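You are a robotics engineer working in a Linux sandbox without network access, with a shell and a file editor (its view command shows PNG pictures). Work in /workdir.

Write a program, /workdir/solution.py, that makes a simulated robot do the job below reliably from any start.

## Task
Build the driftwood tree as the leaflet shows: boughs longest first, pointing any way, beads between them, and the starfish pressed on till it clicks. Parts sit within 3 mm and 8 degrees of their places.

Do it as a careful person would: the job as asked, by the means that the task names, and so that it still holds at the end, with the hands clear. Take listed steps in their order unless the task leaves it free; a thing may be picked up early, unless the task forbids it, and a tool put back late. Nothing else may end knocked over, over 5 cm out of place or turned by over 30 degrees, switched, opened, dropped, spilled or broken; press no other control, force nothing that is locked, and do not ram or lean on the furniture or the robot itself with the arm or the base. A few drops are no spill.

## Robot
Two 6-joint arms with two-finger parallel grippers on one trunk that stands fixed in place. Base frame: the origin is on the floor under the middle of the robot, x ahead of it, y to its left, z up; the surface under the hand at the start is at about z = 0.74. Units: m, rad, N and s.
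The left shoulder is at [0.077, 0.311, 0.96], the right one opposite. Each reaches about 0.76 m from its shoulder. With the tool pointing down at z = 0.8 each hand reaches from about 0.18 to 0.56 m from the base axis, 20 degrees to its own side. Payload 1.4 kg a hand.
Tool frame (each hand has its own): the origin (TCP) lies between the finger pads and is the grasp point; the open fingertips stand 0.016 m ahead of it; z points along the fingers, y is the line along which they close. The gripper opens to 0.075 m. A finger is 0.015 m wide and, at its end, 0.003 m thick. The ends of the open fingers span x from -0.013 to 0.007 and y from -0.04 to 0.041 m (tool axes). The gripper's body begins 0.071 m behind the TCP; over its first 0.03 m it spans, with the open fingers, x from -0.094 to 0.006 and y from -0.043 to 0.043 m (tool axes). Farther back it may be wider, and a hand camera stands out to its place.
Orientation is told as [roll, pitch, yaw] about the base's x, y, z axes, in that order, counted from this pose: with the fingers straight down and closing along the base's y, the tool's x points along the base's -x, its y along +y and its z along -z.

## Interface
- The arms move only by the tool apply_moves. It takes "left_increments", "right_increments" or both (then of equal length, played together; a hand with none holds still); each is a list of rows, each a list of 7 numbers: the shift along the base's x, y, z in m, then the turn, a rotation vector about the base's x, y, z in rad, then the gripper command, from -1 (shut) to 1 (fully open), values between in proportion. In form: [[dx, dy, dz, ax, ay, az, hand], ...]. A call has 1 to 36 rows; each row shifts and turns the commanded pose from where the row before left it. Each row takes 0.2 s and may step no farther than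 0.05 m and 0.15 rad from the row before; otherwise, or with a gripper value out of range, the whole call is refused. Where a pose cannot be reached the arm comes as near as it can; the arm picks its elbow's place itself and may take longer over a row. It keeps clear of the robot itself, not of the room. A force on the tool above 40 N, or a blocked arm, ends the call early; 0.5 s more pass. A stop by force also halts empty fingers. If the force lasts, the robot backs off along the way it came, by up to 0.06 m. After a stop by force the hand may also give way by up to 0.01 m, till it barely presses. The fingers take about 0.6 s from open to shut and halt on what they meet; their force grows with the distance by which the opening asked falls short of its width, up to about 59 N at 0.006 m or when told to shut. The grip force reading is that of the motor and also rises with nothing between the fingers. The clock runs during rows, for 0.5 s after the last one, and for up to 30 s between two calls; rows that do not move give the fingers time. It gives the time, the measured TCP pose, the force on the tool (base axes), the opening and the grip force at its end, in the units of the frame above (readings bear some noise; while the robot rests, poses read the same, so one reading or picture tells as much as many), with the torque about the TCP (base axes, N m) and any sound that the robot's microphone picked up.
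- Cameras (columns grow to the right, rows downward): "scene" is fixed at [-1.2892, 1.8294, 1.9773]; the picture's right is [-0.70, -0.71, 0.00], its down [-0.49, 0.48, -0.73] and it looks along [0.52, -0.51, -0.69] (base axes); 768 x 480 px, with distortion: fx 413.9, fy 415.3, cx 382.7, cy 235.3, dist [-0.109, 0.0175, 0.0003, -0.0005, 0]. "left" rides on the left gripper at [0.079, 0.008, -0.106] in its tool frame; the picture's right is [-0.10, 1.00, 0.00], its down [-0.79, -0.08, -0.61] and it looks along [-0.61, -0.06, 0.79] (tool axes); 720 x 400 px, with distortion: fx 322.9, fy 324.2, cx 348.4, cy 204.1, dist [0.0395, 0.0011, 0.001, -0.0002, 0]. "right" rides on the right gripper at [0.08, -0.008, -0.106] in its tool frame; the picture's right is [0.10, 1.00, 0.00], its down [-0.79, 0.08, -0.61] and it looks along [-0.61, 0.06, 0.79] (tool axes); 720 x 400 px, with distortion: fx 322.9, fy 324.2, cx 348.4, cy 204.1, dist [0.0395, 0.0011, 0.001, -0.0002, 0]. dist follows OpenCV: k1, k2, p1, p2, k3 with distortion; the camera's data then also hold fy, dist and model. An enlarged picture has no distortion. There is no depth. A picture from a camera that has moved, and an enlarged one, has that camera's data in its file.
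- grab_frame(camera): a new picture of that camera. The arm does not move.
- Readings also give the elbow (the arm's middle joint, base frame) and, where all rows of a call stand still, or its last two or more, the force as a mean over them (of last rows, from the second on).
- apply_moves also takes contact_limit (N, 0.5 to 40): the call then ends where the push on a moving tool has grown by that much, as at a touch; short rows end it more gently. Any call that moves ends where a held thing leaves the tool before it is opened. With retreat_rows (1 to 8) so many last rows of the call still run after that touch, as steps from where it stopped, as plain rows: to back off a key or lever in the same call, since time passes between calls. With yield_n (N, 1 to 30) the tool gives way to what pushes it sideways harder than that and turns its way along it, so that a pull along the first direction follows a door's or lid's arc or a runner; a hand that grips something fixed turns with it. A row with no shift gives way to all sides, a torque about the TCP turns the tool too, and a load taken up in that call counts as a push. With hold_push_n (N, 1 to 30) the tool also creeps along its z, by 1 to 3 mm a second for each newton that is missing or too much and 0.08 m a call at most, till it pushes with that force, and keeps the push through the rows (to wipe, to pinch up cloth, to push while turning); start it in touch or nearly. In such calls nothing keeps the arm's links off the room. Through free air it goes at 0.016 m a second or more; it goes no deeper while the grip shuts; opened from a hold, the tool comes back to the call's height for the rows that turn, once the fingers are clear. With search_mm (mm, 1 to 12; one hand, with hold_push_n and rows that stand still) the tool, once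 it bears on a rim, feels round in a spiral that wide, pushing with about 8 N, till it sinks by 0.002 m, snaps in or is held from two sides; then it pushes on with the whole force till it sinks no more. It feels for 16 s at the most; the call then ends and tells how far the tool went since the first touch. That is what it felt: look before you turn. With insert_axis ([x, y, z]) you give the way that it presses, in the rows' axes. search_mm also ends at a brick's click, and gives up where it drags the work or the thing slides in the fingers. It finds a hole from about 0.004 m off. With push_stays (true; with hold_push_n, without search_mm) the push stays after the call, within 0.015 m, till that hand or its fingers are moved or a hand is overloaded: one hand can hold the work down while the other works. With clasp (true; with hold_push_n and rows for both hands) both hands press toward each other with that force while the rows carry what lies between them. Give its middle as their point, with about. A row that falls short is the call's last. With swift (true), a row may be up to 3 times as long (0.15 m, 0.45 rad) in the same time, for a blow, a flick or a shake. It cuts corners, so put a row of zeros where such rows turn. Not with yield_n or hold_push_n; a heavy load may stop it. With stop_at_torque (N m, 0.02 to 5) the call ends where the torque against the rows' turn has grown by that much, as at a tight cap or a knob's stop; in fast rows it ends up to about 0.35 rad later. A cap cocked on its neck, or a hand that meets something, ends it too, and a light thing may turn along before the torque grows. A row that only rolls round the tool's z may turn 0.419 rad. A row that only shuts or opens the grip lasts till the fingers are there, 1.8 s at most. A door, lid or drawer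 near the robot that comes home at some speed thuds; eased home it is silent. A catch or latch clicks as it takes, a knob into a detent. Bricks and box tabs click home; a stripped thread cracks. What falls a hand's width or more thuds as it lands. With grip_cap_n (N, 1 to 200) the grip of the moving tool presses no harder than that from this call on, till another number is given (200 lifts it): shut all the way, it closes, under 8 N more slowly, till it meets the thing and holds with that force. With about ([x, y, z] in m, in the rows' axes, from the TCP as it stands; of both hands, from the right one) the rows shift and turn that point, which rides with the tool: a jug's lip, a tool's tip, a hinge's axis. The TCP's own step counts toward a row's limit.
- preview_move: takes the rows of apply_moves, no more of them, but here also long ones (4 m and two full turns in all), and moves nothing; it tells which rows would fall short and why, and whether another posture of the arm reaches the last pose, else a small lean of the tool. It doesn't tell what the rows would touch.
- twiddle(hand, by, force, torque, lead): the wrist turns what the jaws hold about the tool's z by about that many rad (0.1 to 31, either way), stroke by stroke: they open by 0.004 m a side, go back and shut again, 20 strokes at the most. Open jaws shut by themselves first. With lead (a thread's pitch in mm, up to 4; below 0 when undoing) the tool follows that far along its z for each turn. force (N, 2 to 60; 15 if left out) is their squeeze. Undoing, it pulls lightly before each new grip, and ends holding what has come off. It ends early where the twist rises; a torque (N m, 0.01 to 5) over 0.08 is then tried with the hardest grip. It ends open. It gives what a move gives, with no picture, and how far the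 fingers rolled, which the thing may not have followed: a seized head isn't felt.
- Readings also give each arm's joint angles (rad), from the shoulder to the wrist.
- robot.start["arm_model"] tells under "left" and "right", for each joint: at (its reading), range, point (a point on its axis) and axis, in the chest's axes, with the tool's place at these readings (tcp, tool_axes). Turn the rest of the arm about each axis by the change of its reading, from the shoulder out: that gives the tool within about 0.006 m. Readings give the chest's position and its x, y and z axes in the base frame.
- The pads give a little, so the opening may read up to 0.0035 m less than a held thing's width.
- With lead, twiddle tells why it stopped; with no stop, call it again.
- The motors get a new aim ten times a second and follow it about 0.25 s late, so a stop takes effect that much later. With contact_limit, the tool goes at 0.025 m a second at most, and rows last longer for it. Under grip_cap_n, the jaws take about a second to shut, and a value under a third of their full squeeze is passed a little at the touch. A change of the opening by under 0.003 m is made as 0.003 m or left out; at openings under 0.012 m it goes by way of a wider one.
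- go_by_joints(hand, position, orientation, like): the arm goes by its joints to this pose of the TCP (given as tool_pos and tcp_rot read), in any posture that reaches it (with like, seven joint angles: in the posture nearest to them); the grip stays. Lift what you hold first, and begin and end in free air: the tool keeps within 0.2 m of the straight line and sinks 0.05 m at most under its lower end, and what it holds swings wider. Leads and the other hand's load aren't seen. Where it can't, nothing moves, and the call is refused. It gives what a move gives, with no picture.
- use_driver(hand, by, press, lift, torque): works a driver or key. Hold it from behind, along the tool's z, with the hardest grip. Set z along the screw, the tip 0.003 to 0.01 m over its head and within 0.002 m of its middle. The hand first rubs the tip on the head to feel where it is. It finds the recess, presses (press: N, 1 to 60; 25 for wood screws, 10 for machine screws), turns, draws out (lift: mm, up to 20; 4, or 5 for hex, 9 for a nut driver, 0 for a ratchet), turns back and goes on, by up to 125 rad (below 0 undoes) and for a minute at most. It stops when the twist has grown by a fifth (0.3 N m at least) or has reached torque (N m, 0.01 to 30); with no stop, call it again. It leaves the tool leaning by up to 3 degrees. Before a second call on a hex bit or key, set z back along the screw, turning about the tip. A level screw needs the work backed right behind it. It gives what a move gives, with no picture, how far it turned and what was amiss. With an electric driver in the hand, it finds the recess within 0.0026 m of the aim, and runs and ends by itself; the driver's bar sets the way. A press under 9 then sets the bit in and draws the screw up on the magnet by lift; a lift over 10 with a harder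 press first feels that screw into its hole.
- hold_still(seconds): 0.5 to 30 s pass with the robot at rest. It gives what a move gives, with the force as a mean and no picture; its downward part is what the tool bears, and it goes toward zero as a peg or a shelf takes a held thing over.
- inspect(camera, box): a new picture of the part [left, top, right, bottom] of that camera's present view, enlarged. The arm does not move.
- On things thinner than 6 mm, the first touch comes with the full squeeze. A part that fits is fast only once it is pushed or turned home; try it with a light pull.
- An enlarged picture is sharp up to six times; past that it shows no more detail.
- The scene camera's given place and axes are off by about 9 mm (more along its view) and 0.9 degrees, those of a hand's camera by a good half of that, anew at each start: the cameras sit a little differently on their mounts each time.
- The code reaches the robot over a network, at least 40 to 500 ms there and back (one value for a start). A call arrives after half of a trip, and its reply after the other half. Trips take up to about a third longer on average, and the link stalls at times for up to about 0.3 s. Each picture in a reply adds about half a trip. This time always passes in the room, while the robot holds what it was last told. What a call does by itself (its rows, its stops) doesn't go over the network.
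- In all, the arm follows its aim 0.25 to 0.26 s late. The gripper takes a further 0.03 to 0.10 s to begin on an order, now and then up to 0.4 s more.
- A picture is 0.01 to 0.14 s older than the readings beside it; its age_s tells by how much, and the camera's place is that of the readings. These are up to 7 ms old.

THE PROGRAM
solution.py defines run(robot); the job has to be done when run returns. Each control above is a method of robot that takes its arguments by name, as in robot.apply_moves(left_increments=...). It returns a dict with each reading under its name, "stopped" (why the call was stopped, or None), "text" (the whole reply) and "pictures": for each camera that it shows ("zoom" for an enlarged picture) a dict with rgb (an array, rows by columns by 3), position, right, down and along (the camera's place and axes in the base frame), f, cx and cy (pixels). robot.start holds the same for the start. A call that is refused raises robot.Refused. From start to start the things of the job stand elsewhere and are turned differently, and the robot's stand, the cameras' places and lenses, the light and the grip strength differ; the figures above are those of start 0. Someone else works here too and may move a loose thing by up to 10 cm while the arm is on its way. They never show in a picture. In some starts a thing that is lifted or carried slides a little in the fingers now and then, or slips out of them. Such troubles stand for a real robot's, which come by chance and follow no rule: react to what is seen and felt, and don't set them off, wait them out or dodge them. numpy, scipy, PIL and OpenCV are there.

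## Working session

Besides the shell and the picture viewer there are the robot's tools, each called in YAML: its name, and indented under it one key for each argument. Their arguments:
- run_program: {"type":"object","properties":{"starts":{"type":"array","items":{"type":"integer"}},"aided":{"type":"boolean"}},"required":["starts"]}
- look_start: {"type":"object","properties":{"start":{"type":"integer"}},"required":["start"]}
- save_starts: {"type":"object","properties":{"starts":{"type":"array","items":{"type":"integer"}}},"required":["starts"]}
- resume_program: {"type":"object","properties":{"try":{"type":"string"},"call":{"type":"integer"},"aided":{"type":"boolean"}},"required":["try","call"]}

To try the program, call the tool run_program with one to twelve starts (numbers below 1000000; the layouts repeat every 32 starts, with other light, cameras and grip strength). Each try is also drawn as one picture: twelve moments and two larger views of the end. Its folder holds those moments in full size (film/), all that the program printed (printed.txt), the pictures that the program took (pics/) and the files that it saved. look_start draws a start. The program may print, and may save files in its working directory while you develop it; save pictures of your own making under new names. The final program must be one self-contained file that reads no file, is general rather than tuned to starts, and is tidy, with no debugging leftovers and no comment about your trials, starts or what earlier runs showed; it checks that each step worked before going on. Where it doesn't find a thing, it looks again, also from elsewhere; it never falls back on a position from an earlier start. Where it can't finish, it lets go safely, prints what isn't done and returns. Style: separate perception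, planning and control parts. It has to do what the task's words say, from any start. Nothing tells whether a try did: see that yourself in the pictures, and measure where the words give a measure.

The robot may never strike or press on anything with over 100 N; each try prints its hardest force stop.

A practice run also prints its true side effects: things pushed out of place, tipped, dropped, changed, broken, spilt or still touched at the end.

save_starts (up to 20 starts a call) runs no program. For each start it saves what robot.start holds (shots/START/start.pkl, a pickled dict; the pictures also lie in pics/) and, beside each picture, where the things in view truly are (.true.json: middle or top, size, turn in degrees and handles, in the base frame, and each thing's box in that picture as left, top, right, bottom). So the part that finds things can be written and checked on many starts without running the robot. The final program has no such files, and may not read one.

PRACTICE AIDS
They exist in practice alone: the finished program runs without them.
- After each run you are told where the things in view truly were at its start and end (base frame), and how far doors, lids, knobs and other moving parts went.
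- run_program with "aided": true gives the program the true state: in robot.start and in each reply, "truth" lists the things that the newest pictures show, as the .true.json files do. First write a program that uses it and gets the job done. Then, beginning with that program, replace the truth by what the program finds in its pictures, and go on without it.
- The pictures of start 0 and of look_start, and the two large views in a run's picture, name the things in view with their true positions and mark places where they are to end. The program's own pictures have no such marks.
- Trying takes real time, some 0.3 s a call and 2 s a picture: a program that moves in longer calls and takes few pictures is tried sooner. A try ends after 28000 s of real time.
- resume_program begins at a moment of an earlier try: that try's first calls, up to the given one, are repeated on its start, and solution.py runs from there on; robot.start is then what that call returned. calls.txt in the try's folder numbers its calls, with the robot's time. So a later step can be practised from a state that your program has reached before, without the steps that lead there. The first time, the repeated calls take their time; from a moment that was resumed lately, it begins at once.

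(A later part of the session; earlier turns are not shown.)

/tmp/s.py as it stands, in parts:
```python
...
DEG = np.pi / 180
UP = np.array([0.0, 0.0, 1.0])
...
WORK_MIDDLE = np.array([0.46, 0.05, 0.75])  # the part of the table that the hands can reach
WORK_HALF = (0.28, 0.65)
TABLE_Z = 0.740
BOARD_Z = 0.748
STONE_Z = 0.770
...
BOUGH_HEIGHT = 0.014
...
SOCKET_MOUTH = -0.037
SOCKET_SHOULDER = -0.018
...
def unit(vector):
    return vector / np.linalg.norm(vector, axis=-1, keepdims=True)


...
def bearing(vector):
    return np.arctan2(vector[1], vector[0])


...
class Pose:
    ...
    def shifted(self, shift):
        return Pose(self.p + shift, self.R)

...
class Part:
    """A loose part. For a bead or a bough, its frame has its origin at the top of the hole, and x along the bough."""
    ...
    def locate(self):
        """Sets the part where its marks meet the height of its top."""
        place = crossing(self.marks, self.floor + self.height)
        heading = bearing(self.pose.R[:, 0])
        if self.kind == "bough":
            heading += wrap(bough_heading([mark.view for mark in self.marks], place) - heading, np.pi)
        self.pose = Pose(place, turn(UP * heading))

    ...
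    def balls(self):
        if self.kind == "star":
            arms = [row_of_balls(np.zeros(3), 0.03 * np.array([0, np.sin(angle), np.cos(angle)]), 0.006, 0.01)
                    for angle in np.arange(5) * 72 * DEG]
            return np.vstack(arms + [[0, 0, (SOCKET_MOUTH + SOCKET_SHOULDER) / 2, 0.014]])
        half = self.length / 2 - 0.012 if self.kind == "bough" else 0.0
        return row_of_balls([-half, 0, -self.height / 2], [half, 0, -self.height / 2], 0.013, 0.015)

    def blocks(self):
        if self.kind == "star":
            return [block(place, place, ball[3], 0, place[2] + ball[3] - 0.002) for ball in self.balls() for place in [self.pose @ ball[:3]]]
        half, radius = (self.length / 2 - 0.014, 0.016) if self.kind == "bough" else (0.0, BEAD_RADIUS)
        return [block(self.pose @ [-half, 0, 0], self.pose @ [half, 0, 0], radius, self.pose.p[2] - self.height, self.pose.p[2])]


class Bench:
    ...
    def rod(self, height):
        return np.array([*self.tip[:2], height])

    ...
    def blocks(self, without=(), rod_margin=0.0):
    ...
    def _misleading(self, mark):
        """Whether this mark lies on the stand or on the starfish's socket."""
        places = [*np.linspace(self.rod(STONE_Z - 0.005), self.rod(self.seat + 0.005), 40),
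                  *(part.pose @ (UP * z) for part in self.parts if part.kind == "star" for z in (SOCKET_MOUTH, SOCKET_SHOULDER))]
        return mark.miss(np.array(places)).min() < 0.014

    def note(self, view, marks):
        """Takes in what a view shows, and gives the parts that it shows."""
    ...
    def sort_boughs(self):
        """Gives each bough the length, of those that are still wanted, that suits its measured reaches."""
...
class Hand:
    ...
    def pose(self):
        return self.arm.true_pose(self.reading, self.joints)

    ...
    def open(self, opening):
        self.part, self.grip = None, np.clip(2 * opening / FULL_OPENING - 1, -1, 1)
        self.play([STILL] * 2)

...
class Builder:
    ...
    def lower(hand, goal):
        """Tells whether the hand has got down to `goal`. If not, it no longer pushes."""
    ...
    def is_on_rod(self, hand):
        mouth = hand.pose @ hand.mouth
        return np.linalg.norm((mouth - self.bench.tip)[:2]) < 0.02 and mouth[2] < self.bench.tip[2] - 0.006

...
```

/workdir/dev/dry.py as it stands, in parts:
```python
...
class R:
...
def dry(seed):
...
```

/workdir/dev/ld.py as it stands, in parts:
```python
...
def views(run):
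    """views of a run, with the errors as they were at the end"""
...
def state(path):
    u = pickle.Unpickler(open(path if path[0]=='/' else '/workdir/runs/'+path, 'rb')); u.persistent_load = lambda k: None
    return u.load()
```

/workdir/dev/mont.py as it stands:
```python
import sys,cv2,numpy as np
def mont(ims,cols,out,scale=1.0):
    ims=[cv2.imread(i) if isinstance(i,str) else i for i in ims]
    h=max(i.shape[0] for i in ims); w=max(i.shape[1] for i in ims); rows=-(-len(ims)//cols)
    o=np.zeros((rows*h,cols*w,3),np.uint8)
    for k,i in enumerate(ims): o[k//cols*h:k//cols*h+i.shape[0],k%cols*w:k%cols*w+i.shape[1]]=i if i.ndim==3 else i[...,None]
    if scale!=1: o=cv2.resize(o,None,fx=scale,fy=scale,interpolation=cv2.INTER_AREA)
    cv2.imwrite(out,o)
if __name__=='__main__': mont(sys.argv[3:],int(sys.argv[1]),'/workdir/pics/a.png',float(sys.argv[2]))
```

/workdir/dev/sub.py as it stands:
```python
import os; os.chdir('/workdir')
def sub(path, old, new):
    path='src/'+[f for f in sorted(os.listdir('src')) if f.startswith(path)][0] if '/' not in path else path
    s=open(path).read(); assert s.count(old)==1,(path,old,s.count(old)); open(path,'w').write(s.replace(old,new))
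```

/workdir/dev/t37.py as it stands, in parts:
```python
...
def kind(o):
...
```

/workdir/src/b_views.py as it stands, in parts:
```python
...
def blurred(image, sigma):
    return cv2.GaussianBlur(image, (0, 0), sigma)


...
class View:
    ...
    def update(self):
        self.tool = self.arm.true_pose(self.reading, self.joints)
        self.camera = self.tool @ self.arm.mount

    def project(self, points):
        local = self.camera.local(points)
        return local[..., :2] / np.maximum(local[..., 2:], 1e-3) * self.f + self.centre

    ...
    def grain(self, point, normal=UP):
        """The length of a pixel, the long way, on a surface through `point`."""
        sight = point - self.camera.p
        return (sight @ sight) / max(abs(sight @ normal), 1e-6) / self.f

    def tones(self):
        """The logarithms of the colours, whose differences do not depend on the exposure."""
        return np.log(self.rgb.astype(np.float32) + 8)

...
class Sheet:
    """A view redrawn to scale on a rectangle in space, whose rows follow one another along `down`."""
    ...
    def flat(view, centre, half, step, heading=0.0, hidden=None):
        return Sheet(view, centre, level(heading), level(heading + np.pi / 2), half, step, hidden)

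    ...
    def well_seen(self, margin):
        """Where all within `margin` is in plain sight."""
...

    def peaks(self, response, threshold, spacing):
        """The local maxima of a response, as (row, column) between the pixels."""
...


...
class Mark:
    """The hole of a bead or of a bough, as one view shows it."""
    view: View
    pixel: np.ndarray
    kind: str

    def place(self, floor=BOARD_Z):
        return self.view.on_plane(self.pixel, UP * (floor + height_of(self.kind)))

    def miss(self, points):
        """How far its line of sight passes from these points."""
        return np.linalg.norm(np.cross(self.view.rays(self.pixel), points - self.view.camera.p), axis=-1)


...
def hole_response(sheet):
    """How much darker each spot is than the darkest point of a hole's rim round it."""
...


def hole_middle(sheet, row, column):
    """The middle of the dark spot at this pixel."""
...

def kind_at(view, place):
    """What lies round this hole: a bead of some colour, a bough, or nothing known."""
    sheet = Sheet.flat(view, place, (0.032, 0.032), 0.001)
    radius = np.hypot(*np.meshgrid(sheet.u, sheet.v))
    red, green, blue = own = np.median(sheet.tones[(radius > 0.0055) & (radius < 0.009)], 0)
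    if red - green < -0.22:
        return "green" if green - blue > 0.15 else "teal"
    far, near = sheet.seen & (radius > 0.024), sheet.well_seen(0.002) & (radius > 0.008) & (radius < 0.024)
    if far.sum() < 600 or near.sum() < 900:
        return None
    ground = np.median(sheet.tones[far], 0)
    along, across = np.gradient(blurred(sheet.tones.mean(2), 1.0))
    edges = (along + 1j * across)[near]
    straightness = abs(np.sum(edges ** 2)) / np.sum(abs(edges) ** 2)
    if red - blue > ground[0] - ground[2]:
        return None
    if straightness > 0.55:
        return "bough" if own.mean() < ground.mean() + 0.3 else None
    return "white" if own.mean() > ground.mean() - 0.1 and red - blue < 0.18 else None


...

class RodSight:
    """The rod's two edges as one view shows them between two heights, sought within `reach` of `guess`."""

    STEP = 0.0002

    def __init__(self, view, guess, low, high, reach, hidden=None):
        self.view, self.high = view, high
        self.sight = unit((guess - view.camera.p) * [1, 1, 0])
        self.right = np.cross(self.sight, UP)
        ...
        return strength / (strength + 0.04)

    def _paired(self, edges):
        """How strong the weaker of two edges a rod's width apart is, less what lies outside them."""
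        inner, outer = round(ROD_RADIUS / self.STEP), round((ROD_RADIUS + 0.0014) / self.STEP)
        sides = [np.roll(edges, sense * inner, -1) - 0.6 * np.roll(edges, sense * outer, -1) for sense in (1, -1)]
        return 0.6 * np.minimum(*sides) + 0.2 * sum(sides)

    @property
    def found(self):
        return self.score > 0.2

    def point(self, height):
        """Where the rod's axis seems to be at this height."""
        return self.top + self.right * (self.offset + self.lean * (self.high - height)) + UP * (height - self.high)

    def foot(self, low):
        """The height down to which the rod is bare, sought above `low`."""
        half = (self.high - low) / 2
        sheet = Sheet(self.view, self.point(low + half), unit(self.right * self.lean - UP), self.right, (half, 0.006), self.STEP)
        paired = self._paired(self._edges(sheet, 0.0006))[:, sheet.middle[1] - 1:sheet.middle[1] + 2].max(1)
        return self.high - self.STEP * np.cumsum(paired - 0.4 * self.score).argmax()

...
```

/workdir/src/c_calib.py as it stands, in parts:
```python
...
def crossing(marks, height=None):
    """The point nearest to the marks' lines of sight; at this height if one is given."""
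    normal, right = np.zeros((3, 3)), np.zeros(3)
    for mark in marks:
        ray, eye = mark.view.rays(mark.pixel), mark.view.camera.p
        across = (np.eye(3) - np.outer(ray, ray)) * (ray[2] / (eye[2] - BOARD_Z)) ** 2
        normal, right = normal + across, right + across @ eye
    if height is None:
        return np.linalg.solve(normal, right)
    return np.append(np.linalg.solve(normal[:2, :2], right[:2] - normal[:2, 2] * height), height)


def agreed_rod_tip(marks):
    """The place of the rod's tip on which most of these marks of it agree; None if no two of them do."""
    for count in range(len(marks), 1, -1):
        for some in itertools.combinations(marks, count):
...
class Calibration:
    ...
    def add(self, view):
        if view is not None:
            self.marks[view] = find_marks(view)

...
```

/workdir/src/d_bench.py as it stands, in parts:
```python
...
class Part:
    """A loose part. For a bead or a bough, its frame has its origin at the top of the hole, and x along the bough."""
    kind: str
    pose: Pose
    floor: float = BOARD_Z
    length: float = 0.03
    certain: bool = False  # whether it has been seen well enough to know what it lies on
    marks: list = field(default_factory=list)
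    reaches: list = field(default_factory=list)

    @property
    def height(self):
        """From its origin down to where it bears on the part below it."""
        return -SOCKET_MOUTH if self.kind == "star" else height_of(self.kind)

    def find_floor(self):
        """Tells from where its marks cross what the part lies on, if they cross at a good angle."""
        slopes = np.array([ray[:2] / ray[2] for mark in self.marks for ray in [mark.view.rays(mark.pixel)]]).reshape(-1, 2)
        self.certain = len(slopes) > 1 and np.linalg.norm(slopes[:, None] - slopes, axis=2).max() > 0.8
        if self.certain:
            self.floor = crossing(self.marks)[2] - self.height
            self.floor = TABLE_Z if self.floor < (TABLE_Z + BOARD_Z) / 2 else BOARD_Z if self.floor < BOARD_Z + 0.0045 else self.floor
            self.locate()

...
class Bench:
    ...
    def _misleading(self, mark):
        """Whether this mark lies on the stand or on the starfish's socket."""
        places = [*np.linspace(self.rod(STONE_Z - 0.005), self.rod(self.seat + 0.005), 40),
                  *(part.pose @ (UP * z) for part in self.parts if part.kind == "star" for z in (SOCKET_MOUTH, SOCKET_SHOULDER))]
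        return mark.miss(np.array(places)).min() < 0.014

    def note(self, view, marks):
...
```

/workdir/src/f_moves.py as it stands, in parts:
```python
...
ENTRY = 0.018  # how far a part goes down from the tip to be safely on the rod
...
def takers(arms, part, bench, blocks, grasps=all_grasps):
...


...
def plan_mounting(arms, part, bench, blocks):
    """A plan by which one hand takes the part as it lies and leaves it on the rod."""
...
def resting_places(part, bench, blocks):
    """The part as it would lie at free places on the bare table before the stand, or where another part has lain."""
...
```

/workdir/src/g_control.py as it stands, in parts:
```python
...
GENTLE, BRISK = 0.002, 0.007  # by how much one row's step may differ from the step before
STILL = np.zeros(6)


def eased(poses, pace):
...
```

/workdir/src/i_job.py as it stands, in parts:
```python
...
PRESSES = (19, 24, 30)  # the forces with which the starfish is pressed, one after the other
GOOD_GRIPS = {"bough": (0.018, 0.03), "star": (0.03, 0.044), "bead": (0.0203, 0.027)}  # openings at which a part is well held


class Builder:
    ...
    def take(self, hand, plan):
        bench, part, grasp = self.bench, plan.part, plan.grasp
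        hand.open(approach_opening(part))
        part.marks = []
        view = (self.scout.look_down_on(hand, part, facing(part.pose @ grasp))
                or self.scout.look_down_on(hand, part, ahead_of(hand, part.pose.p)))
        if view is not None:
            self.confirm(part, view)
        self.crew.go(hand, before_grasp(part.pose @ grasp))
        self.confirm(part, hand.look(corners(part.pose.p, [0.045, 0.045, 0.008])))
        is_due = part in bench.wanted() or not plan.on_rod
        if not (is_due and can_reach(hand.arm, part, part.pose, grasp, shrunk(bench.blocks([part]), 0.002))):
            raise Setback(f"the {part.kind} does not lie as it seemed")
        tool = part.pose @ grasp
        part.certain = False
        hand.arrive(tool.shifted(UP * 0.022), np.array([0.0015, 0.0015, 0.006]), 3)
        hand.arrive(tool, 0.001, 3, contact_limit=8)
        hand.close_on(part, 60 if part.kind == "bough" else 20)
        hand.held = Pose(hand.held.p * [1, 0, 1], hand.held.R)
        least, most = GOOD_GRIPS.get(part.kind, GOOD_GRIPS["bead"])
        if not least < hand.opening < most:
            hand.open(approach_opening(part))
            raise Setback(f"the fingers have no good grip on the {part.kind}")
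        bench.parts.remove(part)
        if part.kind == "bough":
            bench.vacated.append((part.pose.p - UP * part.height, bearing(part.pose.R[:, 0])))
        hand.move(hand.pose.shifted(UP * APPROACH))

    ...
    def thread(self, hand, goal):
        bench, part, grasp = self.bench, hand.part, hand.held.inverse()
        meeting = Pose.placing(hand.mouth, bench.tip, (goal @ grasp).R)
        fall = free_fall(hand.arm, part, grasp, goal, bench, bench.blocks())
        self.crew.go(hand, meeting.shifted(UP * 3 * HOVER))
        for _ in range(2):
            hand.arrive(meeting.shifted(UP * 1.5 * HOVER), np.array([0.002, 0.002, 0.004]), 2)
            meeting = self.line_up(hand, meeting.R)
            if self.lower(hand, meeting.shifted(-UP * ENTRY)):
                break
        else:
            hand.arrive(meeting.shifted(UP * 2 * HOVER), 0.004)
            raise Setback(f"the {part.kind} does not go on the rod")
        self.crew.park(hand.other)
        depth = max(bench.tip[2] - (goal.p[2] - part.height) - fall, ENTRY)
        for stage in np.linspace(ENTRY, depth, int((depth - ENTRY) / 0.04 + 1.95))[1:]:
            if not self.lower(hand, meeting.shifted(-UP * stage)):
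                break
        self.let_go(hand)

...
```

View /workdir/pics/a.png

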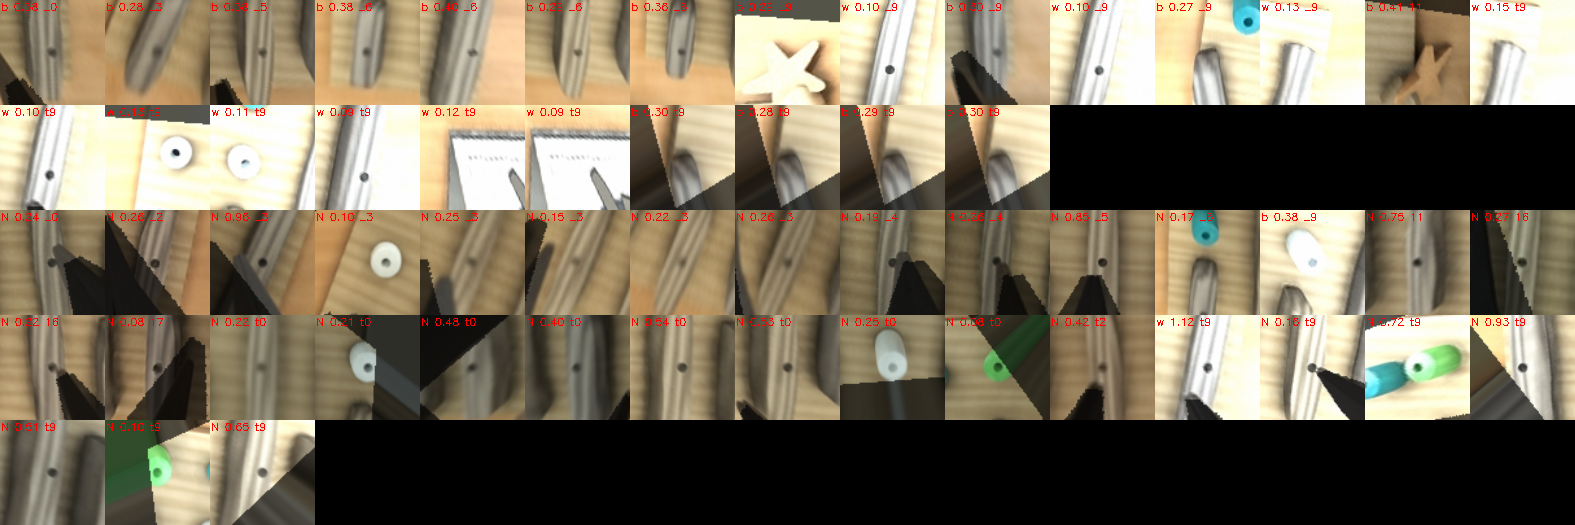

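```bash
cd /workdir; python3 - <<'E'
exec(open('/workdir/dev/sub.py').read())
s=open('src/b_views.py').read()
a=s.index('def kind_at('); b=s.index('class RodSight')
s=s[:a]+'''def kind_at(view, place, darkness):
    """What lies round a spot that is so dark: a bead of some colour or a bough. None unless that is plain to see."""
    sheet = Sheet.flat(view, place, (0.032, 0.032), 0.001)
    radius = np.hypot(*np.meshgrid(sheet.u, sheet.v))
    rim = sheet.tones[(radius > 0.0055) & (radius < 0.0085)]
    red, green, blue = own = np.median(rim, 0)
    if red - green < -0.16:
        return "green" if green - blue > 0.1 else "teal"
    far, near = sheet.seen & (radius > 0.024), sheet.well_seen(0.002) & (radius > 0.008) & (radius < 0.024)
    if far.sum() < 400 or near.sum() < 700:
        return None
    ground = np.median(sheet.tones[far], 0)
    if red - blue > ground[0] - ground[2]:
        return None
    along, across = np.gradient(blurred(sheet.tones.mean(2), 1.0))
    edges = (along + 1j * across)[near]
    straightness = abs(np.sum(edges ** 2)) / np.sum(abs(edges) ** 2)
    if straightness > 0.6:
        return "bough" if darkness > 0.38 and own.mean() < ground.mean() + 0.3 else None
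    is_even = np.ptp(np.percentile(rim.mean(1), [10, 90])) < 0.15
    return "white" if is_even and own.mean() > ground.mean() and red - blue < 0.15 else None


def find_marks(view, centre=WORK_MIDDLE, half=WORK_HALF):
    sheet = Sheet.flat(view, np.array([*centre[:2], BOARD_Z + BOUGH_HEIGHT]), half, 0.001)
    response, marks = hole_response(sheet), []
    for row, column in sheet.peaks(response, 0.09, 0.02):
        place, darkness = hole_middle(sheet, row, column), response[round(row), round(column)]
        if unit(view.camera.p - place)[2] > np.sin(22 * DEG) and view.grain(place) < 0.0028:
            marks.append(Mark(view, view.project(place), kind_at(view, place, darkness) if darkness > 0.22 else None))
    return marks


'''+s[b:]
open('src/b_views.py','w').write(s)
sub('b_views','''    """The hole of a bead or of a bough, as one view shows it."""''','''    """The hole of a bead or of a bough, as one view shows it. A spot that may be one has no kind."""''')
sub('c_','self.marks[view] = find_marks(view)','self.marks[view] = [mark for mark in find_marks(view) if mark.kind]')
sub('d_','''    reaches: list = field(default_factory=list)
''','''    reaches: list = field(default_factory=list)
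    votes: collections.Counter = field(default_factory=collections.Counter)  # for its kind
''')
sub('d_','''    def find_floor(self):''','''    def is_shown_by(self, mark):
        return self.kind != "star" and mark.miss(self.pose.p) < (0.018 if mark.kind == self.kind else 0.008)

    def add(self, mark):
        self.marks = self.marks[-11:] + [mark]
        self.votes.update([mark.kind] if mark.kind else [])
        self.kind = self.votes.most_common(1)[0][0]
        self.locate()

    def find_floor(self):''')
sub('d_','''        """Whether this mark lies on the stand or on the starfish's socket."""
        places = [*np.linspace(self.rod(STONE_Z - 0.005), self.rod(self.seat + 0.005), 40),
                  *(part.pose @ (UP * z) for part in self.parts if part.kind == "star" for z in (SOCKET_MOUTH, SOCKET_SHOULDER))]
        return mark.miss(np.array(places)).min() < 0.014
''','''        """Whether this mark lies on the stand or on the starfish."""
        places = [np.linspace(self.rod(STONE_Z - 0.005), self.rod(self.seat + 0.005), 40)]
        places += [part.pose @ part.balls()[:, :3] for part in self.parts if part.kind == "star"]
        return mark.miss(np.vstack(places)).min() < 0.012
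''')
sub('d_','''        for mark in marks:
            if self._misleading(mark):
                continue
            alike = [part for part in self.parts if part.kind == mark.kind and part not in shown and mark.miss(part.pose.p) < 0.018]
            part = min(alike, key=lambda each: mark.miss(each.pose.p), default=None)
            if part is None:
                part = Part(mark.kind, Pose(mark.place(), np.eye(3)))
                self.parts.append(part)
            part.marks = part.marks[-11:] + [mark]
            part.locate()
            shown.append(part)
''','''        for mark in sorted(marks, key=lambda mark: mark.kind is None):
            known = [part for part in self.parts if part not in shown and part.is_shown_by(mark)]
            part = min(known, key=lambda each: mark.miss(each.pose.p), default=None)
            if part is None and mark.kind and not self._misleading(mark):
                part = Part(mark.kind, Pose(mark.place(), np.eye(3)))
                self.parts.append(part)
            if part is not None:
                part.add(mark)
                shown.append(part)
''')
E
cat > dev/t38.py <<'E'
exec(open('/workdir/dev/ld.py').read())
L=lambda *a:None
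def kind_of(n):
    for k in ('teal','green','white','bough','star'):
        if k in n: return k
for r in sys.argv[1:]:
    V=views(r); b=state(r+'/state_66.pkl' if os.path.exists('/workdir/runs/'+r+'/state_66.pkl') else glob.glob('/workdir/runs/'+r+'/state_*.pkl')[0]).bench
    W=[v for v in V if v.call<=66 and '_rod_tip_marks' not in v.who]
    b.parts=[p for p in b.parts if p.kind=='star']
    for v in sorted(W,key=lambda v:-v.f): b.note(v,[m for m in find_marks(v) if m.kind])
    for p in b.parts[1:]: p.find_floor()
    b.sort_boughs()
    print(r,len(b.parts),[(p.kind[0],dict(p.votes) if len(p.votes)>1 else len(p.marks),round(p.length*1e3) if p.kind=='bough' else '',round(p.floor*1e3)) for p in b.parts])
    # every confirm look: is there a mark at the planned place
    import re
    pl=[(int(m[1]),m[2],np.array(m[3].split(),float)) for m in re.finditer(r'\[(\d+)\] plan \d+ (\w+) \S+ \[([^\]]*)\]',open('/workdir/runs/'+r+'/log.txt').read())]
    o=[]
    for v in V:
        if 'take' in v.who:
            c,k,p=[x for x in pl if x[0]<v.call][-1]
            if k=='star': continue
            M=[m for m in find_marks(v,p,(.05,.05)) if m.miss(p)<.018]
            o.append(k[0]+':'+','.join('%s%.0f'%((m.kind or '?')[0],m.miss(p)*1e3) for m in M))
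    print('   ',' '.join(o))
E
python3 dev/t38.py 030_start0 030_start2 030_start9
```

```text
Traceback (most recent call last):
  File "/workdir/dev/t38.py", line 13, in <module>
    print(r,len(b.parts),[(p.kind[0],dict(p.votes) if len(p.votes)>1 else len(p.marks),round(p.length*1e3) if p.kind=='bough' else '',round(p.floor*1e3)) for p in b.parts])
                                                          ^^^^^^^
AttributeError: 'Part' object has no attribute 'votes'
```

```bash
cd /workdir; sed -i "s/b.parts=\[p for p in b.parts if p.kind=='star'\]/b.parts=[Part('star',p.pose,p.floor) for p in b.parts if p.kind=='star']/" dev/t38.py; python3 dev/t38.py 030_start0 030_start2 030_start9
```

```text
030_start0 16 [('s', 0, '', 754), ('g', 8, '', 748), ('t', 9, '', 748), ('w', 12, '', 748), ('w', 9, '', 748), ('t', 11, '', 748), ('b', 10, 181, 748), ('b', 7, 67, 748), ('g', 12, '', 748), ('t', 12, '', 748), ('b', 10, 200, 748), ('b', 10, 143, 748), ('b', 10, 124, 748), ('b', 4, 86, 748), ('b', 8, 162, 748), ('b', 6, 105, 748)]
    b:b1 b:b1 t:t1 t:?15,t0 b:b1 b:b1 t:t1 t:t1,?16 b:b1 b:b0 t:t0 t:?16,t2 b:b2 b:b1 g:g1 g:?16,g0 b:b1 b:b1 b:b1 b:b0 g:g0 g:g2 b:b2,?13 b:b1 w:w1 w:w0 b:b1 b:b2 w:?16,w0 w:?17,w1 b:b1 b:b1
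030_start2 16 [('s', 0, '', 748), ('t', 9, '', 748), ('g', 11, '', 748), ('b', 9, 200, 748), ('b', 10, 124, 748), ('b', 11, 143, 748), ('b', 9, 86, 748), ('t', 10, '', 748), ('g', 12, '', 748), ('w', 12, '', 748), ('w', 11, '', 748), ('b', 10, 181, 748), ('t', 12, '', 748), ('b', 12, 162, 748), ('b', 8, 105, 748), ('b', 8, 67, 748)]
    b:b2 b:b2 t:t0 t:t0 b:b2 b:b1 t:?13,t0 t:t0 b:b1 b:b1 t:t0 t:t1 b:b1 b:b1 g:g0,?15 g:?16,?16,g0 b:b2 b:b1 g:g1 g:?15,g1 b:b0 b:b1 w:w0 w:?17,w0 b:b0 b:b1 w:w1 w:w0 b:b1 b:b2
030_start9 17 [('s', 0, '', 740), ('g', 5, '', 748), ('w', 8, '', 748), ('t', 5, '', 748), ('w', 7, '', 748), ('t', 10, '', 748), ('b', 11, 67, 748), ('g', 12, '', 748), ('t', 12, '', 748), ('b', 9, 124, 748), ('b', 8, 86, 748), ('b', 7, 143, 748), ('b', {'bough': 7, 'white': 1}, 181, 748), ('b', 10, 162, 748), ('b', 9, 105, 748), ('b', 7, 200, 748), ('w', 1, '', 748)]
    b:?17,b1 b:b1 t:t1 t:?15,t0 b:b1 b:b1 t:t1 t:t0 b:b1 b:b1 b:b1 b:b0 t:t0 t:t2 b:b1 b:b0 g:?16,g0 g:?17,g0 b:b0 b:b2 g:g1,?15 g:?18,g1 b:b1 b:b1 w:w1 w:w1 w:w1 w:w0 w:w1,?15 w:?16,w1 w:w1 w:?16,w1 w:w1,?14 w:?16,w0 w:w0,?14 w:?16,?1 w:w1,?14 w:?16,w1 w:w1,?14 w:?16,w1 w:w1,?14 w:?16,w1 w:w0 w:?16,w1
```

```bash
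cd /workdir; python3 - <<'E'
exec(open('/workdir/dev/sub.py').read())
sub('d_','''        self.certain = len(slopes) > 1 and np.linalg.norm(slopes[:, None] - slopes, axis=2).max() > 0.8
''','''        self.certain = any(mark.kind == self.kind for mark in self.marks) and np.linalg.norm(slopes[:, None] - slopes, axis=2).max() > 0.8
''')
E
for s in 0 2; do n=$(grep -n "plan 15" runs/030_start$s/log.txt | head -1 | cut -d: -f1); tail -n +$n runs/030_start$s/log.txt | grep -v "score\| pic \|_travel" | sed 's/np.float64//g; s/\/step.*attempt[a-z/]*//; s/  */ /g' | cut -c1-185 | grep -v "bear_down" | tail -42; echo; done
```

```text
[537] mv l 4 arrive/take d [-1.3 1.1 -1.9] p [0.4338, -0.0247, 0.7722] F [-0.2, -0.1, 2.8] w 0.0559 0.0
[538] mv l 2 close_on/take d [0. 0. 0.] p [0.4336, -0.0232, 0.7716] F [-1.0, 0.4, 2.1] w 0.0414 16.7
[539] mv l 14 take/step d [ 0.1 0.7 60.2] p [0.4293, -0.019, 0.8175] F [0.5, 0.1, -0.9] w 0.0414 17.0
[541] mv l 13 arrive/lay_down d [ -1.6 -1.2 -49.9] p [0.3423, -0.0161, 0.782] F [0.3, -0.4, -0.5] w 0.0414 17.2
[542] mv l 8 lay_down/step d [ 0. 1.9 -19.8] p [0.3431, -0.015, 0.7638] F [0.2, 0.2, -0.5] w 0.0414 16.3
[543] mv l 2 open/lay_down d [0. 0. 0.] p [0.3424, -0.0144, 0.7622] F [0.2, 0.3, 0.1] w 0.0564 0.1
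[544] mv l 14 lay_down/step d [13.7 8.6 60.2] p [0.3545, -0.0052, 0.8177] F [-0.4, 0.5, -0.5] w 0.0564 0.2
[550] plan 15 star 0.030 [0.3503 0.0057 0.7474] left True [ 0.008 0. -0.012]
[551] mv l 2 open/take d [0. 0. 0.] p [0.3009, -0.0021, 0.8304] F [-0.3, 0.9, -0.5] w 0.0564 0.0
[553] refit 0.65 miss 3.9
[555] refit 0.66 miss 1.6
[556] mv l 11 arrive/take d [ 11.5 8.5 -38.5] p [0.3416, -0.0048, 0.7811] F [-0.9, -0.3, 0.5] w 0.0564 0.1
[557] mv l 9 arrive/take d [ 0.1 -0.1 -22.9] p [0.3429, -0.006, 0.761] F [-0.2, 0.4, 1.5] w 0.0564 0.6
[558] mv l 4 arrive/take d [-1.2 1. -2.8] p [0.3409, -0.0069, 0.76] F [-1.1, 1.7, 1.4] w 0.0564 0.2
[559] mv l 4 arrive/take d [ 0.8 2. -1.8] p [0.3418, -0.0055, 0.76] F [-0.8, 0.6, 2.4] w 0.0564 1.4
[560] mv l 2 close_on/take d [0. 0. 0.] p [0.34, -0.0057, 0.7613] F [-1.2, 0.1, 3.2] w 0.0407 16.2
[561] mv l 14 take/step d [ 0.1 0.6 60.3] p [0.3394, -0.001, 0.8085] F [1.1, 0.3, -0.2] w 0.0407 17.2
[564] mv l 9 arrive/thread d [ -2.3 0.1 -20. ] p [0.4917, 0.1476, 1.039] F [0.6, 0.8, 0.4] w 0.0407 17.4
[566] gauge right hd 35 tip off [ 0.6 0.4 -1.9] way [ 0.3 0.1 16.6] m -1.8 0.8
[568] gauge right hd 95 tip off [-1.6 -0.7 1.3] way [ 0.1 0.1 16.3] m -1.2 -0.4
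[568] offset [-1.2025 1.3843 16.7425]
[568] truth ('topper', [0.506, 0.145, 1.038], 76.0, 2)
[569] mv l 5 arrive/line_up d [ 1.1 -1.4 -5.8] p [0.4927, 0.1469, 1.0334] F [-0.6, 0.3, 1.0] w 0.0405 16.3
[570] gauge right hd 95 tip off [-1.6 -0.7 1.3] way [-0. 0.6 11.7] m 0.2 -0.2
[572] gauge right hd 35 tip off [ 0.2 0.9 -1.7] way [-0.2 0.7 11.4] m -0.2 0.2
[572] offset [-0.0212 1.0538 11.5746]
[572] truth ('topper', [0.507, 0.144, 1.032], 76.0, 2)
[573] mv l 14 lower/thread d [ -0.2 -1.2 -29.9] p [0.4933, 0.1459, 1.0087] F [-2.6, 0.3, 1.3] w 0.0396 17.2
[573] lower [1.1194 0.0117 5.4388]
[575] mv l 2 open/let_go/thread/step d [0. 0. 0.] p [0.4933, 0.1455, 1.0062] F [0.4, 0.5, -0.3] w 0.0566 0.1
[576] mv l 13 let_go/thread d [-47.3 16.6 0.4] p [0.4459, 0.1614, 1.0021] F [-0.6, -0.4, -0.4] w 0.0566 0.0
[578] upright 0.68 [-4.2508 0.5216 -2.9199] 0.9945622842146864 170.24277824161746
[579] mv l 2 open/press_star d [0. 0. 0.] p [0.3979, 0.1724, 1.0186] F [0.3, -0.1, -0.3] w 0.0265 0.0
[581] mv l 15 arrive/press_star d [ 70.1 -12.3 -0. ] p [0.5151, 0.1388, 1.0496] F [-1.8, 0.8, -0.2] w 0.0265 0.0
[582] mv l 3 arrive/press_star d [0.2 1.6 0. ] p [0.5153, 0.1398, 1.0497] F [0.4, -0.3, -0.5] w 0.0265 0.1
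[583] mv l 8 press_star/step d [ -0.1 0.5 -15.9] p [0.516, 0.1405, 1.041] F [-0.3, 0.1, 1.0] w 0.0265 0.0
[588] press 19 True True
[589] mv l 8 arrive/press_star d [ 0.3 -0.8 10. ] p [0.5148, 0.1405, 1.0384] F [0.4, -0.3, -0.3] w 0.0265 0.0
[590] mv l 7 arrive/press_star d [ 0.5 -0.1 11.5] p [0.5146, 0.1402, 1.0409] F [-1.0, 0.4, -1.0] w 0.0265 0.2
[591] mv l 6 arrive/press_star d [0.6 0.2 9. ] p [0.5153, 0.1406, 1.0487] F [0.3, -0.2, -0.7] w 0.0265 0.0
[592] mv l 15 press_star/step d [-69.4 11.4 1.3] p [0.4472, 0.1519, 1.0529] F [0.5, 0.0, 0.9] w 0.0265 0.0
[593] cpu 85.16936165

[549] mv r 2 open/take d [0. 0. 0.] p [0.3262, -0.167, 0.8171] F [0.7, 0.5, -0.3] w 0.0566 0.1
[551] refit 0.64 miss 0.4
[553] refit 0.64 miss 1.7
[554] mv r 11 arrive/take d [ 13.3 -2.3 -37.7] p [0.3429, -0.1389, 0.7834] F [-1.0, -0.7, -0.4] w 0.0566 0.0
[555] mv r 9 arrive/take d [ 1.1 1. -22.6] p [0.3451, -0.1373, 0.7625] F [-0.4, 0.5, -0.1] w 0.0566 0.0
[556] mv r 4 arrive/take d [-1.1 -0.6 -1.7] p [0.3459, -0.1372, 0.7619] F [0.4, 0.5, 1.5] w 0.0566 0.0
[557] mv r 4 arrive/take d [-1.9 -0.7 -1.1] p [0.3456, -0.1367, 0.7619] F [0.2, 0.0, 2.4] w 0.0566 0.1
[558] mv r 2 close_on/take d [0. 0. 0.] p [0.3442, -0.1364, 0.7611] F [0.3, 0.8, 2.2] w 0.0382 15.9
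[559] mv r 14 take/step d [ 0.3 -0.3 59.9] p [0.3425, -0.1399, 0.8163] F [0.9, -0.4, 0.6] w 0.0378 15.7
[562] mv r 8 arrive/thread d [ 0.4 -0.4 -18.2] p [0.5021, -0.0086, 1.0249] F [-1.6, -1.5, -1.1] w 0.0359 15.9
[564] gauge left hd -25 tip off [-0.1 -0.8 -0.6] way [-0.3 1.2 15.7] m 2.4 1.6
[566] gauge left hd -95 tip off [-1.3 -1.3 -3.5] way [ 0.7 -0. 15.7] m 6.6 -0.3
[566] offset [-5.8183 0.39 15.1111]
[566] truth ('topper', [0.51, -0.002, 1.035], 144.0, 12)
[567] mv r 6 arrive/line_up d [ 5.8 -0.4 -4.1] p [0.507, -0.009, 1.0193] F [0.2, 0.7, -1.4] w 0.0359 16.0
[568] mv r 4 arrive/line_up d [ 1.2 -0.6 -0. ] p [0.5087, -0.0108, 1.0197] F [1.7, 0.5, -1.4] w 0.0359 15.9
[569] gauge left hd -94 tip off [-1.5 -1.4 -3.7] way [ 0.5 -1.1 10.2] m 0.0 0.4
[571] gauge left hd -24 tip off [-0.2 -1. -0.6] way [ 1.6 -1.8 8.6] m -1.4 0.4
[571] offset [ 1.6696 -0.2895 8.6112]
[571] truth ('topper', [0.517, -0.004, 1.029], 144.0, 13)
[572] mv r 4 arrive/line_up d [-1.7 0.3 0. ] p [0.5085, -0.0108, 1.0182] F [0.5, 0.5, 0.0] w 0.0355 16.0
[573] gauge left hd -24 tip off [-0.2 -1. -0.6] way [0.4 0.3 8.7] m 1.2 -0.6
[575] gauge left hd -94 tip off [-1.7 -1.3 -3.7] way [-0.5 0.2 7.3] m -0.2 -0.2
[575] offset [-0.3491 -1.1713 7.3306]
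[575] truth ('topper', [0.515, -0.004, 1.027], 144.0, 13)
[576] mv r 13 lower/thread d [ 0. 1.1 -25.2] p [0.5084, -0.0098, 1.0023] F [-0.9, -0.1, -0.2] w 0.0211 13.6 stopped in row 13 (right hand): the held thing left the tool; the commanded p
[576] lower [ 0.6409 -0.0105 10.6361]
[577] mv r 9 arrive/thread d [-0.3 0. 23.7] p [0.5062, -0.0098, 1.0041] F [0.9, 1.1, -2.5] w 0.0199 16.5
[578] mv r 9 arrive/thread d [ 1.9 0. 21.9] p [0.5044, -0.0103, 1.0059] F [-0.7, 0.7, -3.0] w 0.0187 14.4
[580] SETBACK the star has slipped out of the right hand
[581] mv r 2 open/let_go/free_hands/step d [0. 0. 0.] p [0.5075, -0.0139, 1.0169] F [-1.2, -0.7, -1.2] w 0.0566 0.0
[582] mv r 13 let_go/free_hands d [-42.1 -26.6 1.8] p [0.4661, -0.039, 1.0179] F [0.9, 0.4, 0.3] w 0.0566 0.0
[585] upright 0.57 [-1.8631 -1.8926 -0.9115] 0.9927711447700405 -64.91933625228593
[586] mv r 2 open/press_star d [0. 0. 0.] p [0.425, -0.0478, 1.0104] F [-1.0, 0.1, -0.4] w 0.0265 0.1
[588] mv r 15 arrive/press_star d [24.4 64.6 0.6] p [0.5166, 0.0093, 1.0367] F [-0.9, -0.2, -0.1] w 0.0265 0.1
[589] mv r 8 press_star/step d [ 0.1 0.9 -17.6] p [0.5183, 0.0109, 1.028] F [0.3, -0.6, 1.7] w 0.0265 0.6
[594] press 19 True True
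[595] mv r 7 arrive/press_star d [ 2.8 -1.2 6.6] p [0.5155, 0.0117, 1.0242] F [-1.0, 0.0, 1.2] w 0.0265 0.5
[596] mv r 7 arrive/press_star d [ 1.4 -1.5 10.8] p [0.5171, 0.0097, 1.0265] F [-0.6, 1.2, 0.2] w 0.0265 0.0
[597] mv r 6 arrive/press_star d [-0.2 0.5 8.5] p [0.5174, 0.0095, 1.0352] F [0.8, -0.4, 0.5] w 0.0265 0.1
[598] mv r 15 press_star/step d [-25.1 -65.3 -0.8] p [0.4937, -0.0556, 1.0344] F [0.7, 0.7, -0.3] w 0.0265 0.1
[599] cpu 88.09319914699999
```

```bash
cd /workdir; python3 - <<'E'
exec(open('/workdir/dev/sub.py').read())
sub('i_','''GOOD_GRIPS = {"bough": (0.018, 0.03), "star": (0.03, 0.044), "bead": (0.0203, 0.027)}  # openings at which a part is well held
''','')
sub('g_','''STILL = np.zeros(6)
''','''STILL = np.zeros(6)
GOOD_GRIPS = {"bough": (0.018, 0.03), "star": (0.03, 0.044), "bead": (0.0203, 0.027)}  # openings at which a part is well held
''')
sub('g_','''    @property
    def emptied(self):''','''    @property
    def holds_well(self):
        least, most = GOOD_GRIPS.get(self.part.kind, GOOD_GRIPS["bead"])
        return least < self.opening < most

    @property
    def emptied(self):''')
sub('i_','''        least, most = GOOD_GRIPS.get(part.kind, GOOD_GRIPS["bead"])
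        if not least < hand.opening < most:
''','''        if not hand.holds_well:
''')
sub('i_','''            if self.lower(hand, meeting.shifted(-UP * ENTRY)):
''','''            if self.lower(hand, meeting.shifted(-UP * ENTRY)) or self.is_on_rod(hand) and not hand.holds_well:
''')
E
cat dev/dry.py; python3 dev/dry.py "[55]" v 2>&1 | tail -12 | cut -c1-200;  python3 dev/dry.py "[11]" v 2>&1 | tail -8 | cut -c1-200
```

```text
"""kinematic dry run of the whole job; usage: dry.py "range(..)" (seed%20 = layout; seeds>=20 are shuffled and disturbed)"""
exec(open('/workdir/dev/p1.py').read().split("def sim")[0])
import types, collections
VERB=len(sys.argv)>2; LOG=[]
def L(*a):
    if VERB: print(*a)
def tr(): pass
def inventory(b): pass
def save(b): pass
class R:
    class Refused(Exception): pass
def _init(s,robot,side):
    s.robot,s.side=robot,side; s.arm=Arm(robot.start,side); s.other=None; s.part=s.held=None; s.opening=.075; s._p=rest_pose(side); s.reply={'stopped':None}
Hand.__init__=_init; Hand.pose=property(lambda s:s._p)
N=collections.Counter()
def _follow(s,*legs,**k): s._p=legs[-1][-1].shifted(rnd.normal(0,.0004,3)); N['mv']+=1; return True
Hand.follow=_follow
def _open(s,o): s.part=None; s.opening=o
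def _close(s,part,f): s.part,s.held,s.opening=part,s.pose.inverse()@part.pose,.038 if part.kind=='star' else .022
Hand.open=_open; Hand.close_on=_close; Hand.press=lambda s,f:(True,True)
class Vw:
    def __init__(s,h): s.camera=h.pose@h.arm.mount
def _look(s,points=None): N['pic']+=1; s.last=Vw(s); return s.last
Hand.look=_look
_la=Crew.look_at
def _lat(s,hand,*a):
    v=_la(s,hand,*a)
    if v is None: LOG.append('noview:'+sys._getframe(1).f_code.co_name[:9]+':'+sys._getframe(2).f_code.co_name[:6])
    return v
Crew.look_at=_lat
_tv=Crew._travel
def _trav(s,hand,goal):
    blocks=hand.other.shape.blocks(hand.other.pose,0.02); p0=hand.pose
    ok=_tv(s,hand,goal)
    if not ok and clearance(hand.shape.at(goal),blocks)>=.025:
        LOG.append('route%d%s'%(len(s.bench.tree),hand.side[0])); FAILS.append((hand.shape,p0,goal,blocks+s.bench.blocks(rod_margin=.02)))
    return ok
Crew._travel=_trav; FAILS=[]
Scout.sight=lambda s,part,view: view is not None
def _pl(*a):
    part,views=a[-2:]; part.certain=len(list(itertools.islice(views,3)))>1
Scout._place_hole=_pl; Scout._place_star=staticmethod(_pl)
Scout.search=lambda s,h,f: False
def _g(s,hand):
    ray=unit(s.bench.tip-hand.other.look().camera.p); right=unit(np.cross(ray,UP)); N['gauge']+=1; RAYS.append(bearing(ray))
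    return [(right,0),(.6*np.cross(right,ray),0)]
RAYS=[]; _ga=Scout.gauge
def _gau(s,hand):
    RAYS.clear(); _ga(s,hand); sp=np.ptp(RAYS)/DEG
    if sp<45: LOG.append('span%d%s:%.0f'%(len(s.bench.tree),hand.side[0],sp))
Scout.gauge=_gau
Scout._gauge=_g
class RodSight:
    found=True
    def __init__(s,*a): pass
    def foot(s,low): return low+.028
find_upright_star=lambda v,g:g
Scout.locate_rod=lambda s: setattr(s.bench,'tip_certain',True)
def free_at(b,part,pose):
    q=replace(part,pose=pose); balls=q.balls(); balls=np.column_stack([(pose@balls[:,:3])[:,:2],np.full(len(balls),.755),balls[:,3]])
    return clearance(balls,b.blocks([part])[2:4]+[x for p in b.parts if p is not part for x in p.blocks()])>.002 and balls[:,0].min()>.24
def shove(b,part,far,spin):
    for _ in range(30):
        d=level(rnd.uniform(0,7))*rnd.uniform(.3,1)*far; pose=Pose(part.pose.p+d,turn(UP*rnd.uniform(-spin,spin))@part.pose.R)
        if free_at(b,part,pose): part.pose=pose; LOG.append('<%s %s>'%(part.kind,(pose.p-b.tip)[:2].round(2))) if far>.05 else 0; return
def dry(seed):
    global rnd
    rnd=np.random.default_rng(seed); s=seed%20; arms,b,B=lay(s); r=R(); r.start=pickle.load(open(f'/workdir/shots/{s}/start.pkl','rb')); LOG.clear(); N.clear()
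    bl=Builder(r); bl.bench.__dict__.update(b.__dict__); b=bl.bench; b.tip_certain=bl.surveyed=True
    b.wanted=lambda: [p for p in b.parts if p is B[len(b.tree)//2]] if len(b.tree)%2==0 else [p for p in b.parts if p.kind==b.next_kind]
    when=-1
    if seed>=20:
        shove(b,[p for p in b.parts if p.kind=='star'][0],.025,np.pi); when=rnd.integers(0,32)
    ch=bl.choose
    def choose():
        nonlocal when
        if len(b.tree)==when: when=-1; shove(b,b.parts[rnd.integers(len(b.parts))],.1,.5)
        p=ch()
        if not p.on_rod: LOG.append('(relay %s@%d%s)'%(p.part.kind,len(b.tree),' ROT' if p.part.kind=='star' and abs(p.grasp.R[2,1])>.3 else ''))
        return p
    bl.choose=choose
    def attempt(a):
        try: a()
        except Setback as e: LOG.append('!%d %s'%(len(b.tree),str(e)[-28:]))
    bl.attempt=attempt; t0=time.time(); bl.build(); bl.clear_away()
    o=[k if len(g)==1 else '%s*%d'%(k,len(g)) for k,g in ((k,list(g)) for k,g in itertools.groupby(LOG))]
    print(seed,'OK' if bl.clicked else 'FAIL',N['gauge'],'%.0fs'%(time.time()-t0),' '.join(o)[:200],flush=True)
    return bl
if __name__=='__main__':
    for seed in eval(sys.argv[1]): dry(seed)
stack 15 0.0
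plan 15 star 0.030 [ 0.4604 -0.0409  0.759 ] right False [ 0.0074  0.     -0.0155]
plan 15 star 0.030 [0.2915 0.0195 0.7505] left False [ 0.0109  0.     -0.0152]
plan 15 star 0.030 [0.2915 0.0195 0.7505] left False [ 0.0109  0.     -0.0152]
plan 15 star 0.030 [0.2915 0.0195 0.7505] left False [ 0.0109  0.     -0.0152]
plan 15 star 0.030 [0.2915 0.0195 0.7505] left False [ 0.0109  0.     -0.0152]
plan 15 star 0.030 [0.2915 0.0195 0.7505] left False [ 0.0109  0.     -0.0152]
plan 15 star 0.030 [0.2915 0.0195 0.7505] left False [ 0.0109  0.     -0.0152]
plan 15 star 0.030 [0.2915 0.0195 0.7505] left False [ 0.0109  0.     -0.0152]
plan 15 star 0.030 [0.2915 0.0195 0.7505] left False [ 0.0109  0.     -0.0152]
plan 15 star 0.030 [0.2915 0.0195 0.7505] left False [ 0.0109  0.     -0.0152]
55 FAIL 30 31s (relay star@15)*10
lower [1.0336 0.104  0.4168]
stack 15 0.0
plan 15 star 0.030 [0.378 0.073 0.756] left False [ 0.0068 -0.0083  0.0071]
plan 15 star 0.030 [ 0.235  -0.0155  0.7505] left True [ 0.0124  0.     -0.012 ]
offset [-0.6316  0.1544 16.1778]
lower [-0.5816 -0.8439 -0.3427]
press 19 True True
11 OK 32 32s (relay star@15 ROT)
```

```bash
cd /workdir; cat > dev/t39.py <<'E'
__name__='x'; exec(open('/workdir/dev/dry.py').read())
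TRIES=2
bl=dry(55); b=bl.bench; arms=bl.crew.arms; star=b.parts[0]; print(b.tip,star.floor,star.pose.p,bearing(star.pose.R[:,2])/DEG)
for fl in (star.floor,TABLE_Z):
    star.floor=fl; p=plan_mounting(arms,star,b,b.blocks([star])); print(fl,p and p.arm.side, len(list(takers(arms,star,b,b.blocks([star]),square_grasps))))
ok=[]
for laid in resting_places(star,b,b.blocks([star])):
    n=len(list(takers(arms,laid,b,b.blocks([star]),square_grasps)))
    if n: ok.append(((laid.pose.p-b.tip)[:2].round(2).tolist(),round(bearing(laid.pose.R[:,2])/DEG),n,plan_mounting(arms,laid,b,b.blocks([star])) is not None))
print(ok)
E
python3 dev/t39.py
```

```text
55 FAIL 30 24s (relay star@15)*2
[0.4465 0.0895 0.985 ] 0.748 [0.2915 0.0195 0.7505] 0.0
0.748 None 4
0.74 left 6
[([-0.16, -0.07], 0, 6, True), ([-0.16, -0.14], 0, 10, True), ([-0.16, 0.0], 0, 2, False), ([-0.16, 0.07], 0, 2, False), ([-0.16, -0.21], 0, 9, True), ([-0.16, 0.14], 0, 6, True), ([-0.19, -0.07], 0, 6, True), ([-0.19, -0.14], 0, 8, True), ([-0.19, 0.0], 0, 4, True), ([-0.19, 0.07], 0, 2, True), ([-0.19, -0.21], 0, 6, True), ([-0.19, 0.14], 0, 4, True), ([-0.16, -0.07], -30, 4, False), ([-0.16, -0.14], -30, 10, True), ([-0.16, 0.0], -30, 2, False), ([-0.16, 0.07], -30, 3, False), ([-0.16, -0.21], -30, 8, True), ([-0.16, 0.14], -30, 4, True), ([-0.19, -0.07], -30, 8, True), ([-0.19, -0.14], -30, 9, True), ([-0.19, 0.0], -30, 8, True), ([-0.19, 0.07], -30, 6, True), ([-0.19, -0.21], -30, 7, True), ([-0.19, 0.14], -30, 5, True), ([-0.16, -0.07], 30, 4, False), ([-0.16, -0.14], 30, 10, True), ([-0.16, 0.0], 30, 2, False), ([-0.16, 0.07], 30, 2, False), ([-0.16, -0.21], 30, 12, True), ([-0.16, 0.14], 30, 6, True), ([-0.19, -0.07], 30, 9, True), ([-0.19, -0.14], 30, 11, True), ([-0.19, 0.0], 30, 7, True), ([-0.19, 0.07], 30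, 7, True), ([-0.19, -0.21], 30, 11, True), ([-0.19, 0.14], 30, 5, True), ([-0.16, -0.07], -60, 10, True), ([-0.16, -0.14], -60, 10, True), ([-0.16, 0.0], -60, 2, False), ([-0.16, 0.07], -60, 1, False), ([-0.16, -0.21], -60, 8, True), ([-0.16, 0.14], -60, 4, True), ([-0.19, -0.07], -60, 10, True), ([-0.19, -0.14], -60, 10, True), ([-0.19, 0.0], -60, 5, True), ([-0.19, 0.07], -60, 6, True), ([-0.19, -0.21], -60, 9, True), ([-0.19, 0.14], -60, 6, True), ([-0.16, -0.07], 60, 4, False), ([-0.16, -0.14], 60, 8, True), ([-0.16, 0.0], 60, 2, False), ([-0.16, 0.07], 60, 7, True), ([-0.16, -0.21], 60, 8, True), ([-0.16, 0.14], 60, 6, True), ([-0.19, -0.07], 60, 10, True), ([-0.19, -0.14], 60, 9, True), ([-0.19, 0.0], 60, 9, True), ([-0.19, 0.07], 60, 7, True), ([-0.19, -0.21], 60, 6, True), ([-0.19, 0.14], 60, 6, True), ([-0.16, -0.07], -90, 6, True), ([-0.16, -0.14], -90, 4, True), ([-0.16, 0.0], -90, 6, True), ([-0.16, 0.07], -90, 6, True), ([-0.16, -0.21], -90, 3, True), ([-0.16, 0.14], -90, 5, True), ([-0.19, -0.07], -90, 6, True), ([-0.19, -0.14], -90, 5, True), ([-0.19, 0.0], -90, 6, True), ([-0.19, 0.07], -90, 6, True), ([-0.19, -0.21], -90, 3, True), ([-0.19, 0.14], -90, 6, True), ([-0.16, -0.07], 90, 5, True), ([-0.16, -0.14], 90, 6, True), ([-0.16, 0.0], 90, 3, True), ([-0.16, 0.07], 90, 5, True), ([-0.16, -0.21], 90, 6, True), ([-0.16, 0.14], 90, 6, True), ([-0.19, -0.07], 90, 5, True), ([-0.19, -0.14], 90, 6, True), ([-0.19, 0.0], 90, 4, True), ([-0.19, 0.07], 90, 5, True), ([-0.19, -0.21], 90, 6, True), ([-0.19, 0.14], 90, 6, True), ([-0.16, -0.07], -120, 5, True), ([-0.16, -0.14], -120, 6, True), ([-0.16, 0.0], -120, 6, True), ([-0.16, 0.07], -120, 6, True), ([-0.16, -0.21], -120, 3, True), ([-0.16, 0.14], -120, 6, True), ([-0.19, -0.07], -120, 6, True), ([-0.19, -0.14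], -120, 6, True), ([-0.19, 0.0], -120, 6, True), ([-0.19, 0.07], -120, 6, True), ([-0.19, -0.21], -120, 4, True), ([-0.19, 0.14], -120, 6, True), ([-0.16, -0.07], 120, 6, True), ([-0.16, -0.14], 120, 6, True), ([-0.16, 0.0], 120, 5, True), ([-0.16, 0.07], 120, 1, False), ([-0.16, -0.21], 120, 6, True), ([-0.19, -0.07], 120, 6, True), ([-0.19, -0.14], 120, 6, True), ([-0.19, 0.0], 120, 5, True), ([-0.19, 0.07], 120, 2, False), ([-0.19, -0.21], 120, 6, True), ([-0.16, -0.07], -150, 3, True), ([-0.16, -0.14], -150, 6, True), ([-0.16, 0.0], -150, 4, True), ([-0.16, 0.07], -150, 4, True), ([-0.16, -0.21], -150, 6, True), ([-0.16, 0.14], -150, 1, True), ([-0.19, -0.07], -150, 4, True), ([-0.19, -0.14], -150, 4, True), ([-0.19, 0.0], -150, 3, True), ([-0.19, 0.07], -150, 3, True), ([-0.19, -0.21], -150, 4, True), ([-0.16, -0.07], 150, 6, True), ([-0.16, -0.14], 150, 6, True), ([-0.16, 0.0], 150, 3, True), ([-0.16, -0.21], 150, 6, True), ([-0.19, -0.07], 150, 4, True), ([-0.19, -0.14], 150, 4, True), ([-0.19, 0.0], 150, 4, True), ([-0.19, 0.07], 150, 3, True), ([-0.19, -0.21], 150, 4, True), ([-0.16, -0.14], 180, 1, True), ([-0.16, 0.0], 180, 3, True), ([-0.16, 0.07], 180, 4, True), ([-0.16, -0.21], 180, 3, True), ([-0.19, -0.07], 180, 1, True), ([-0.19, -0.14], 180, 2, True), ([-0.19, 0.0], 180, 2, True), ([-0.19, 0.07], 180, 4, True), ([-0.19, -0.21], 180, 3, True)]
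```

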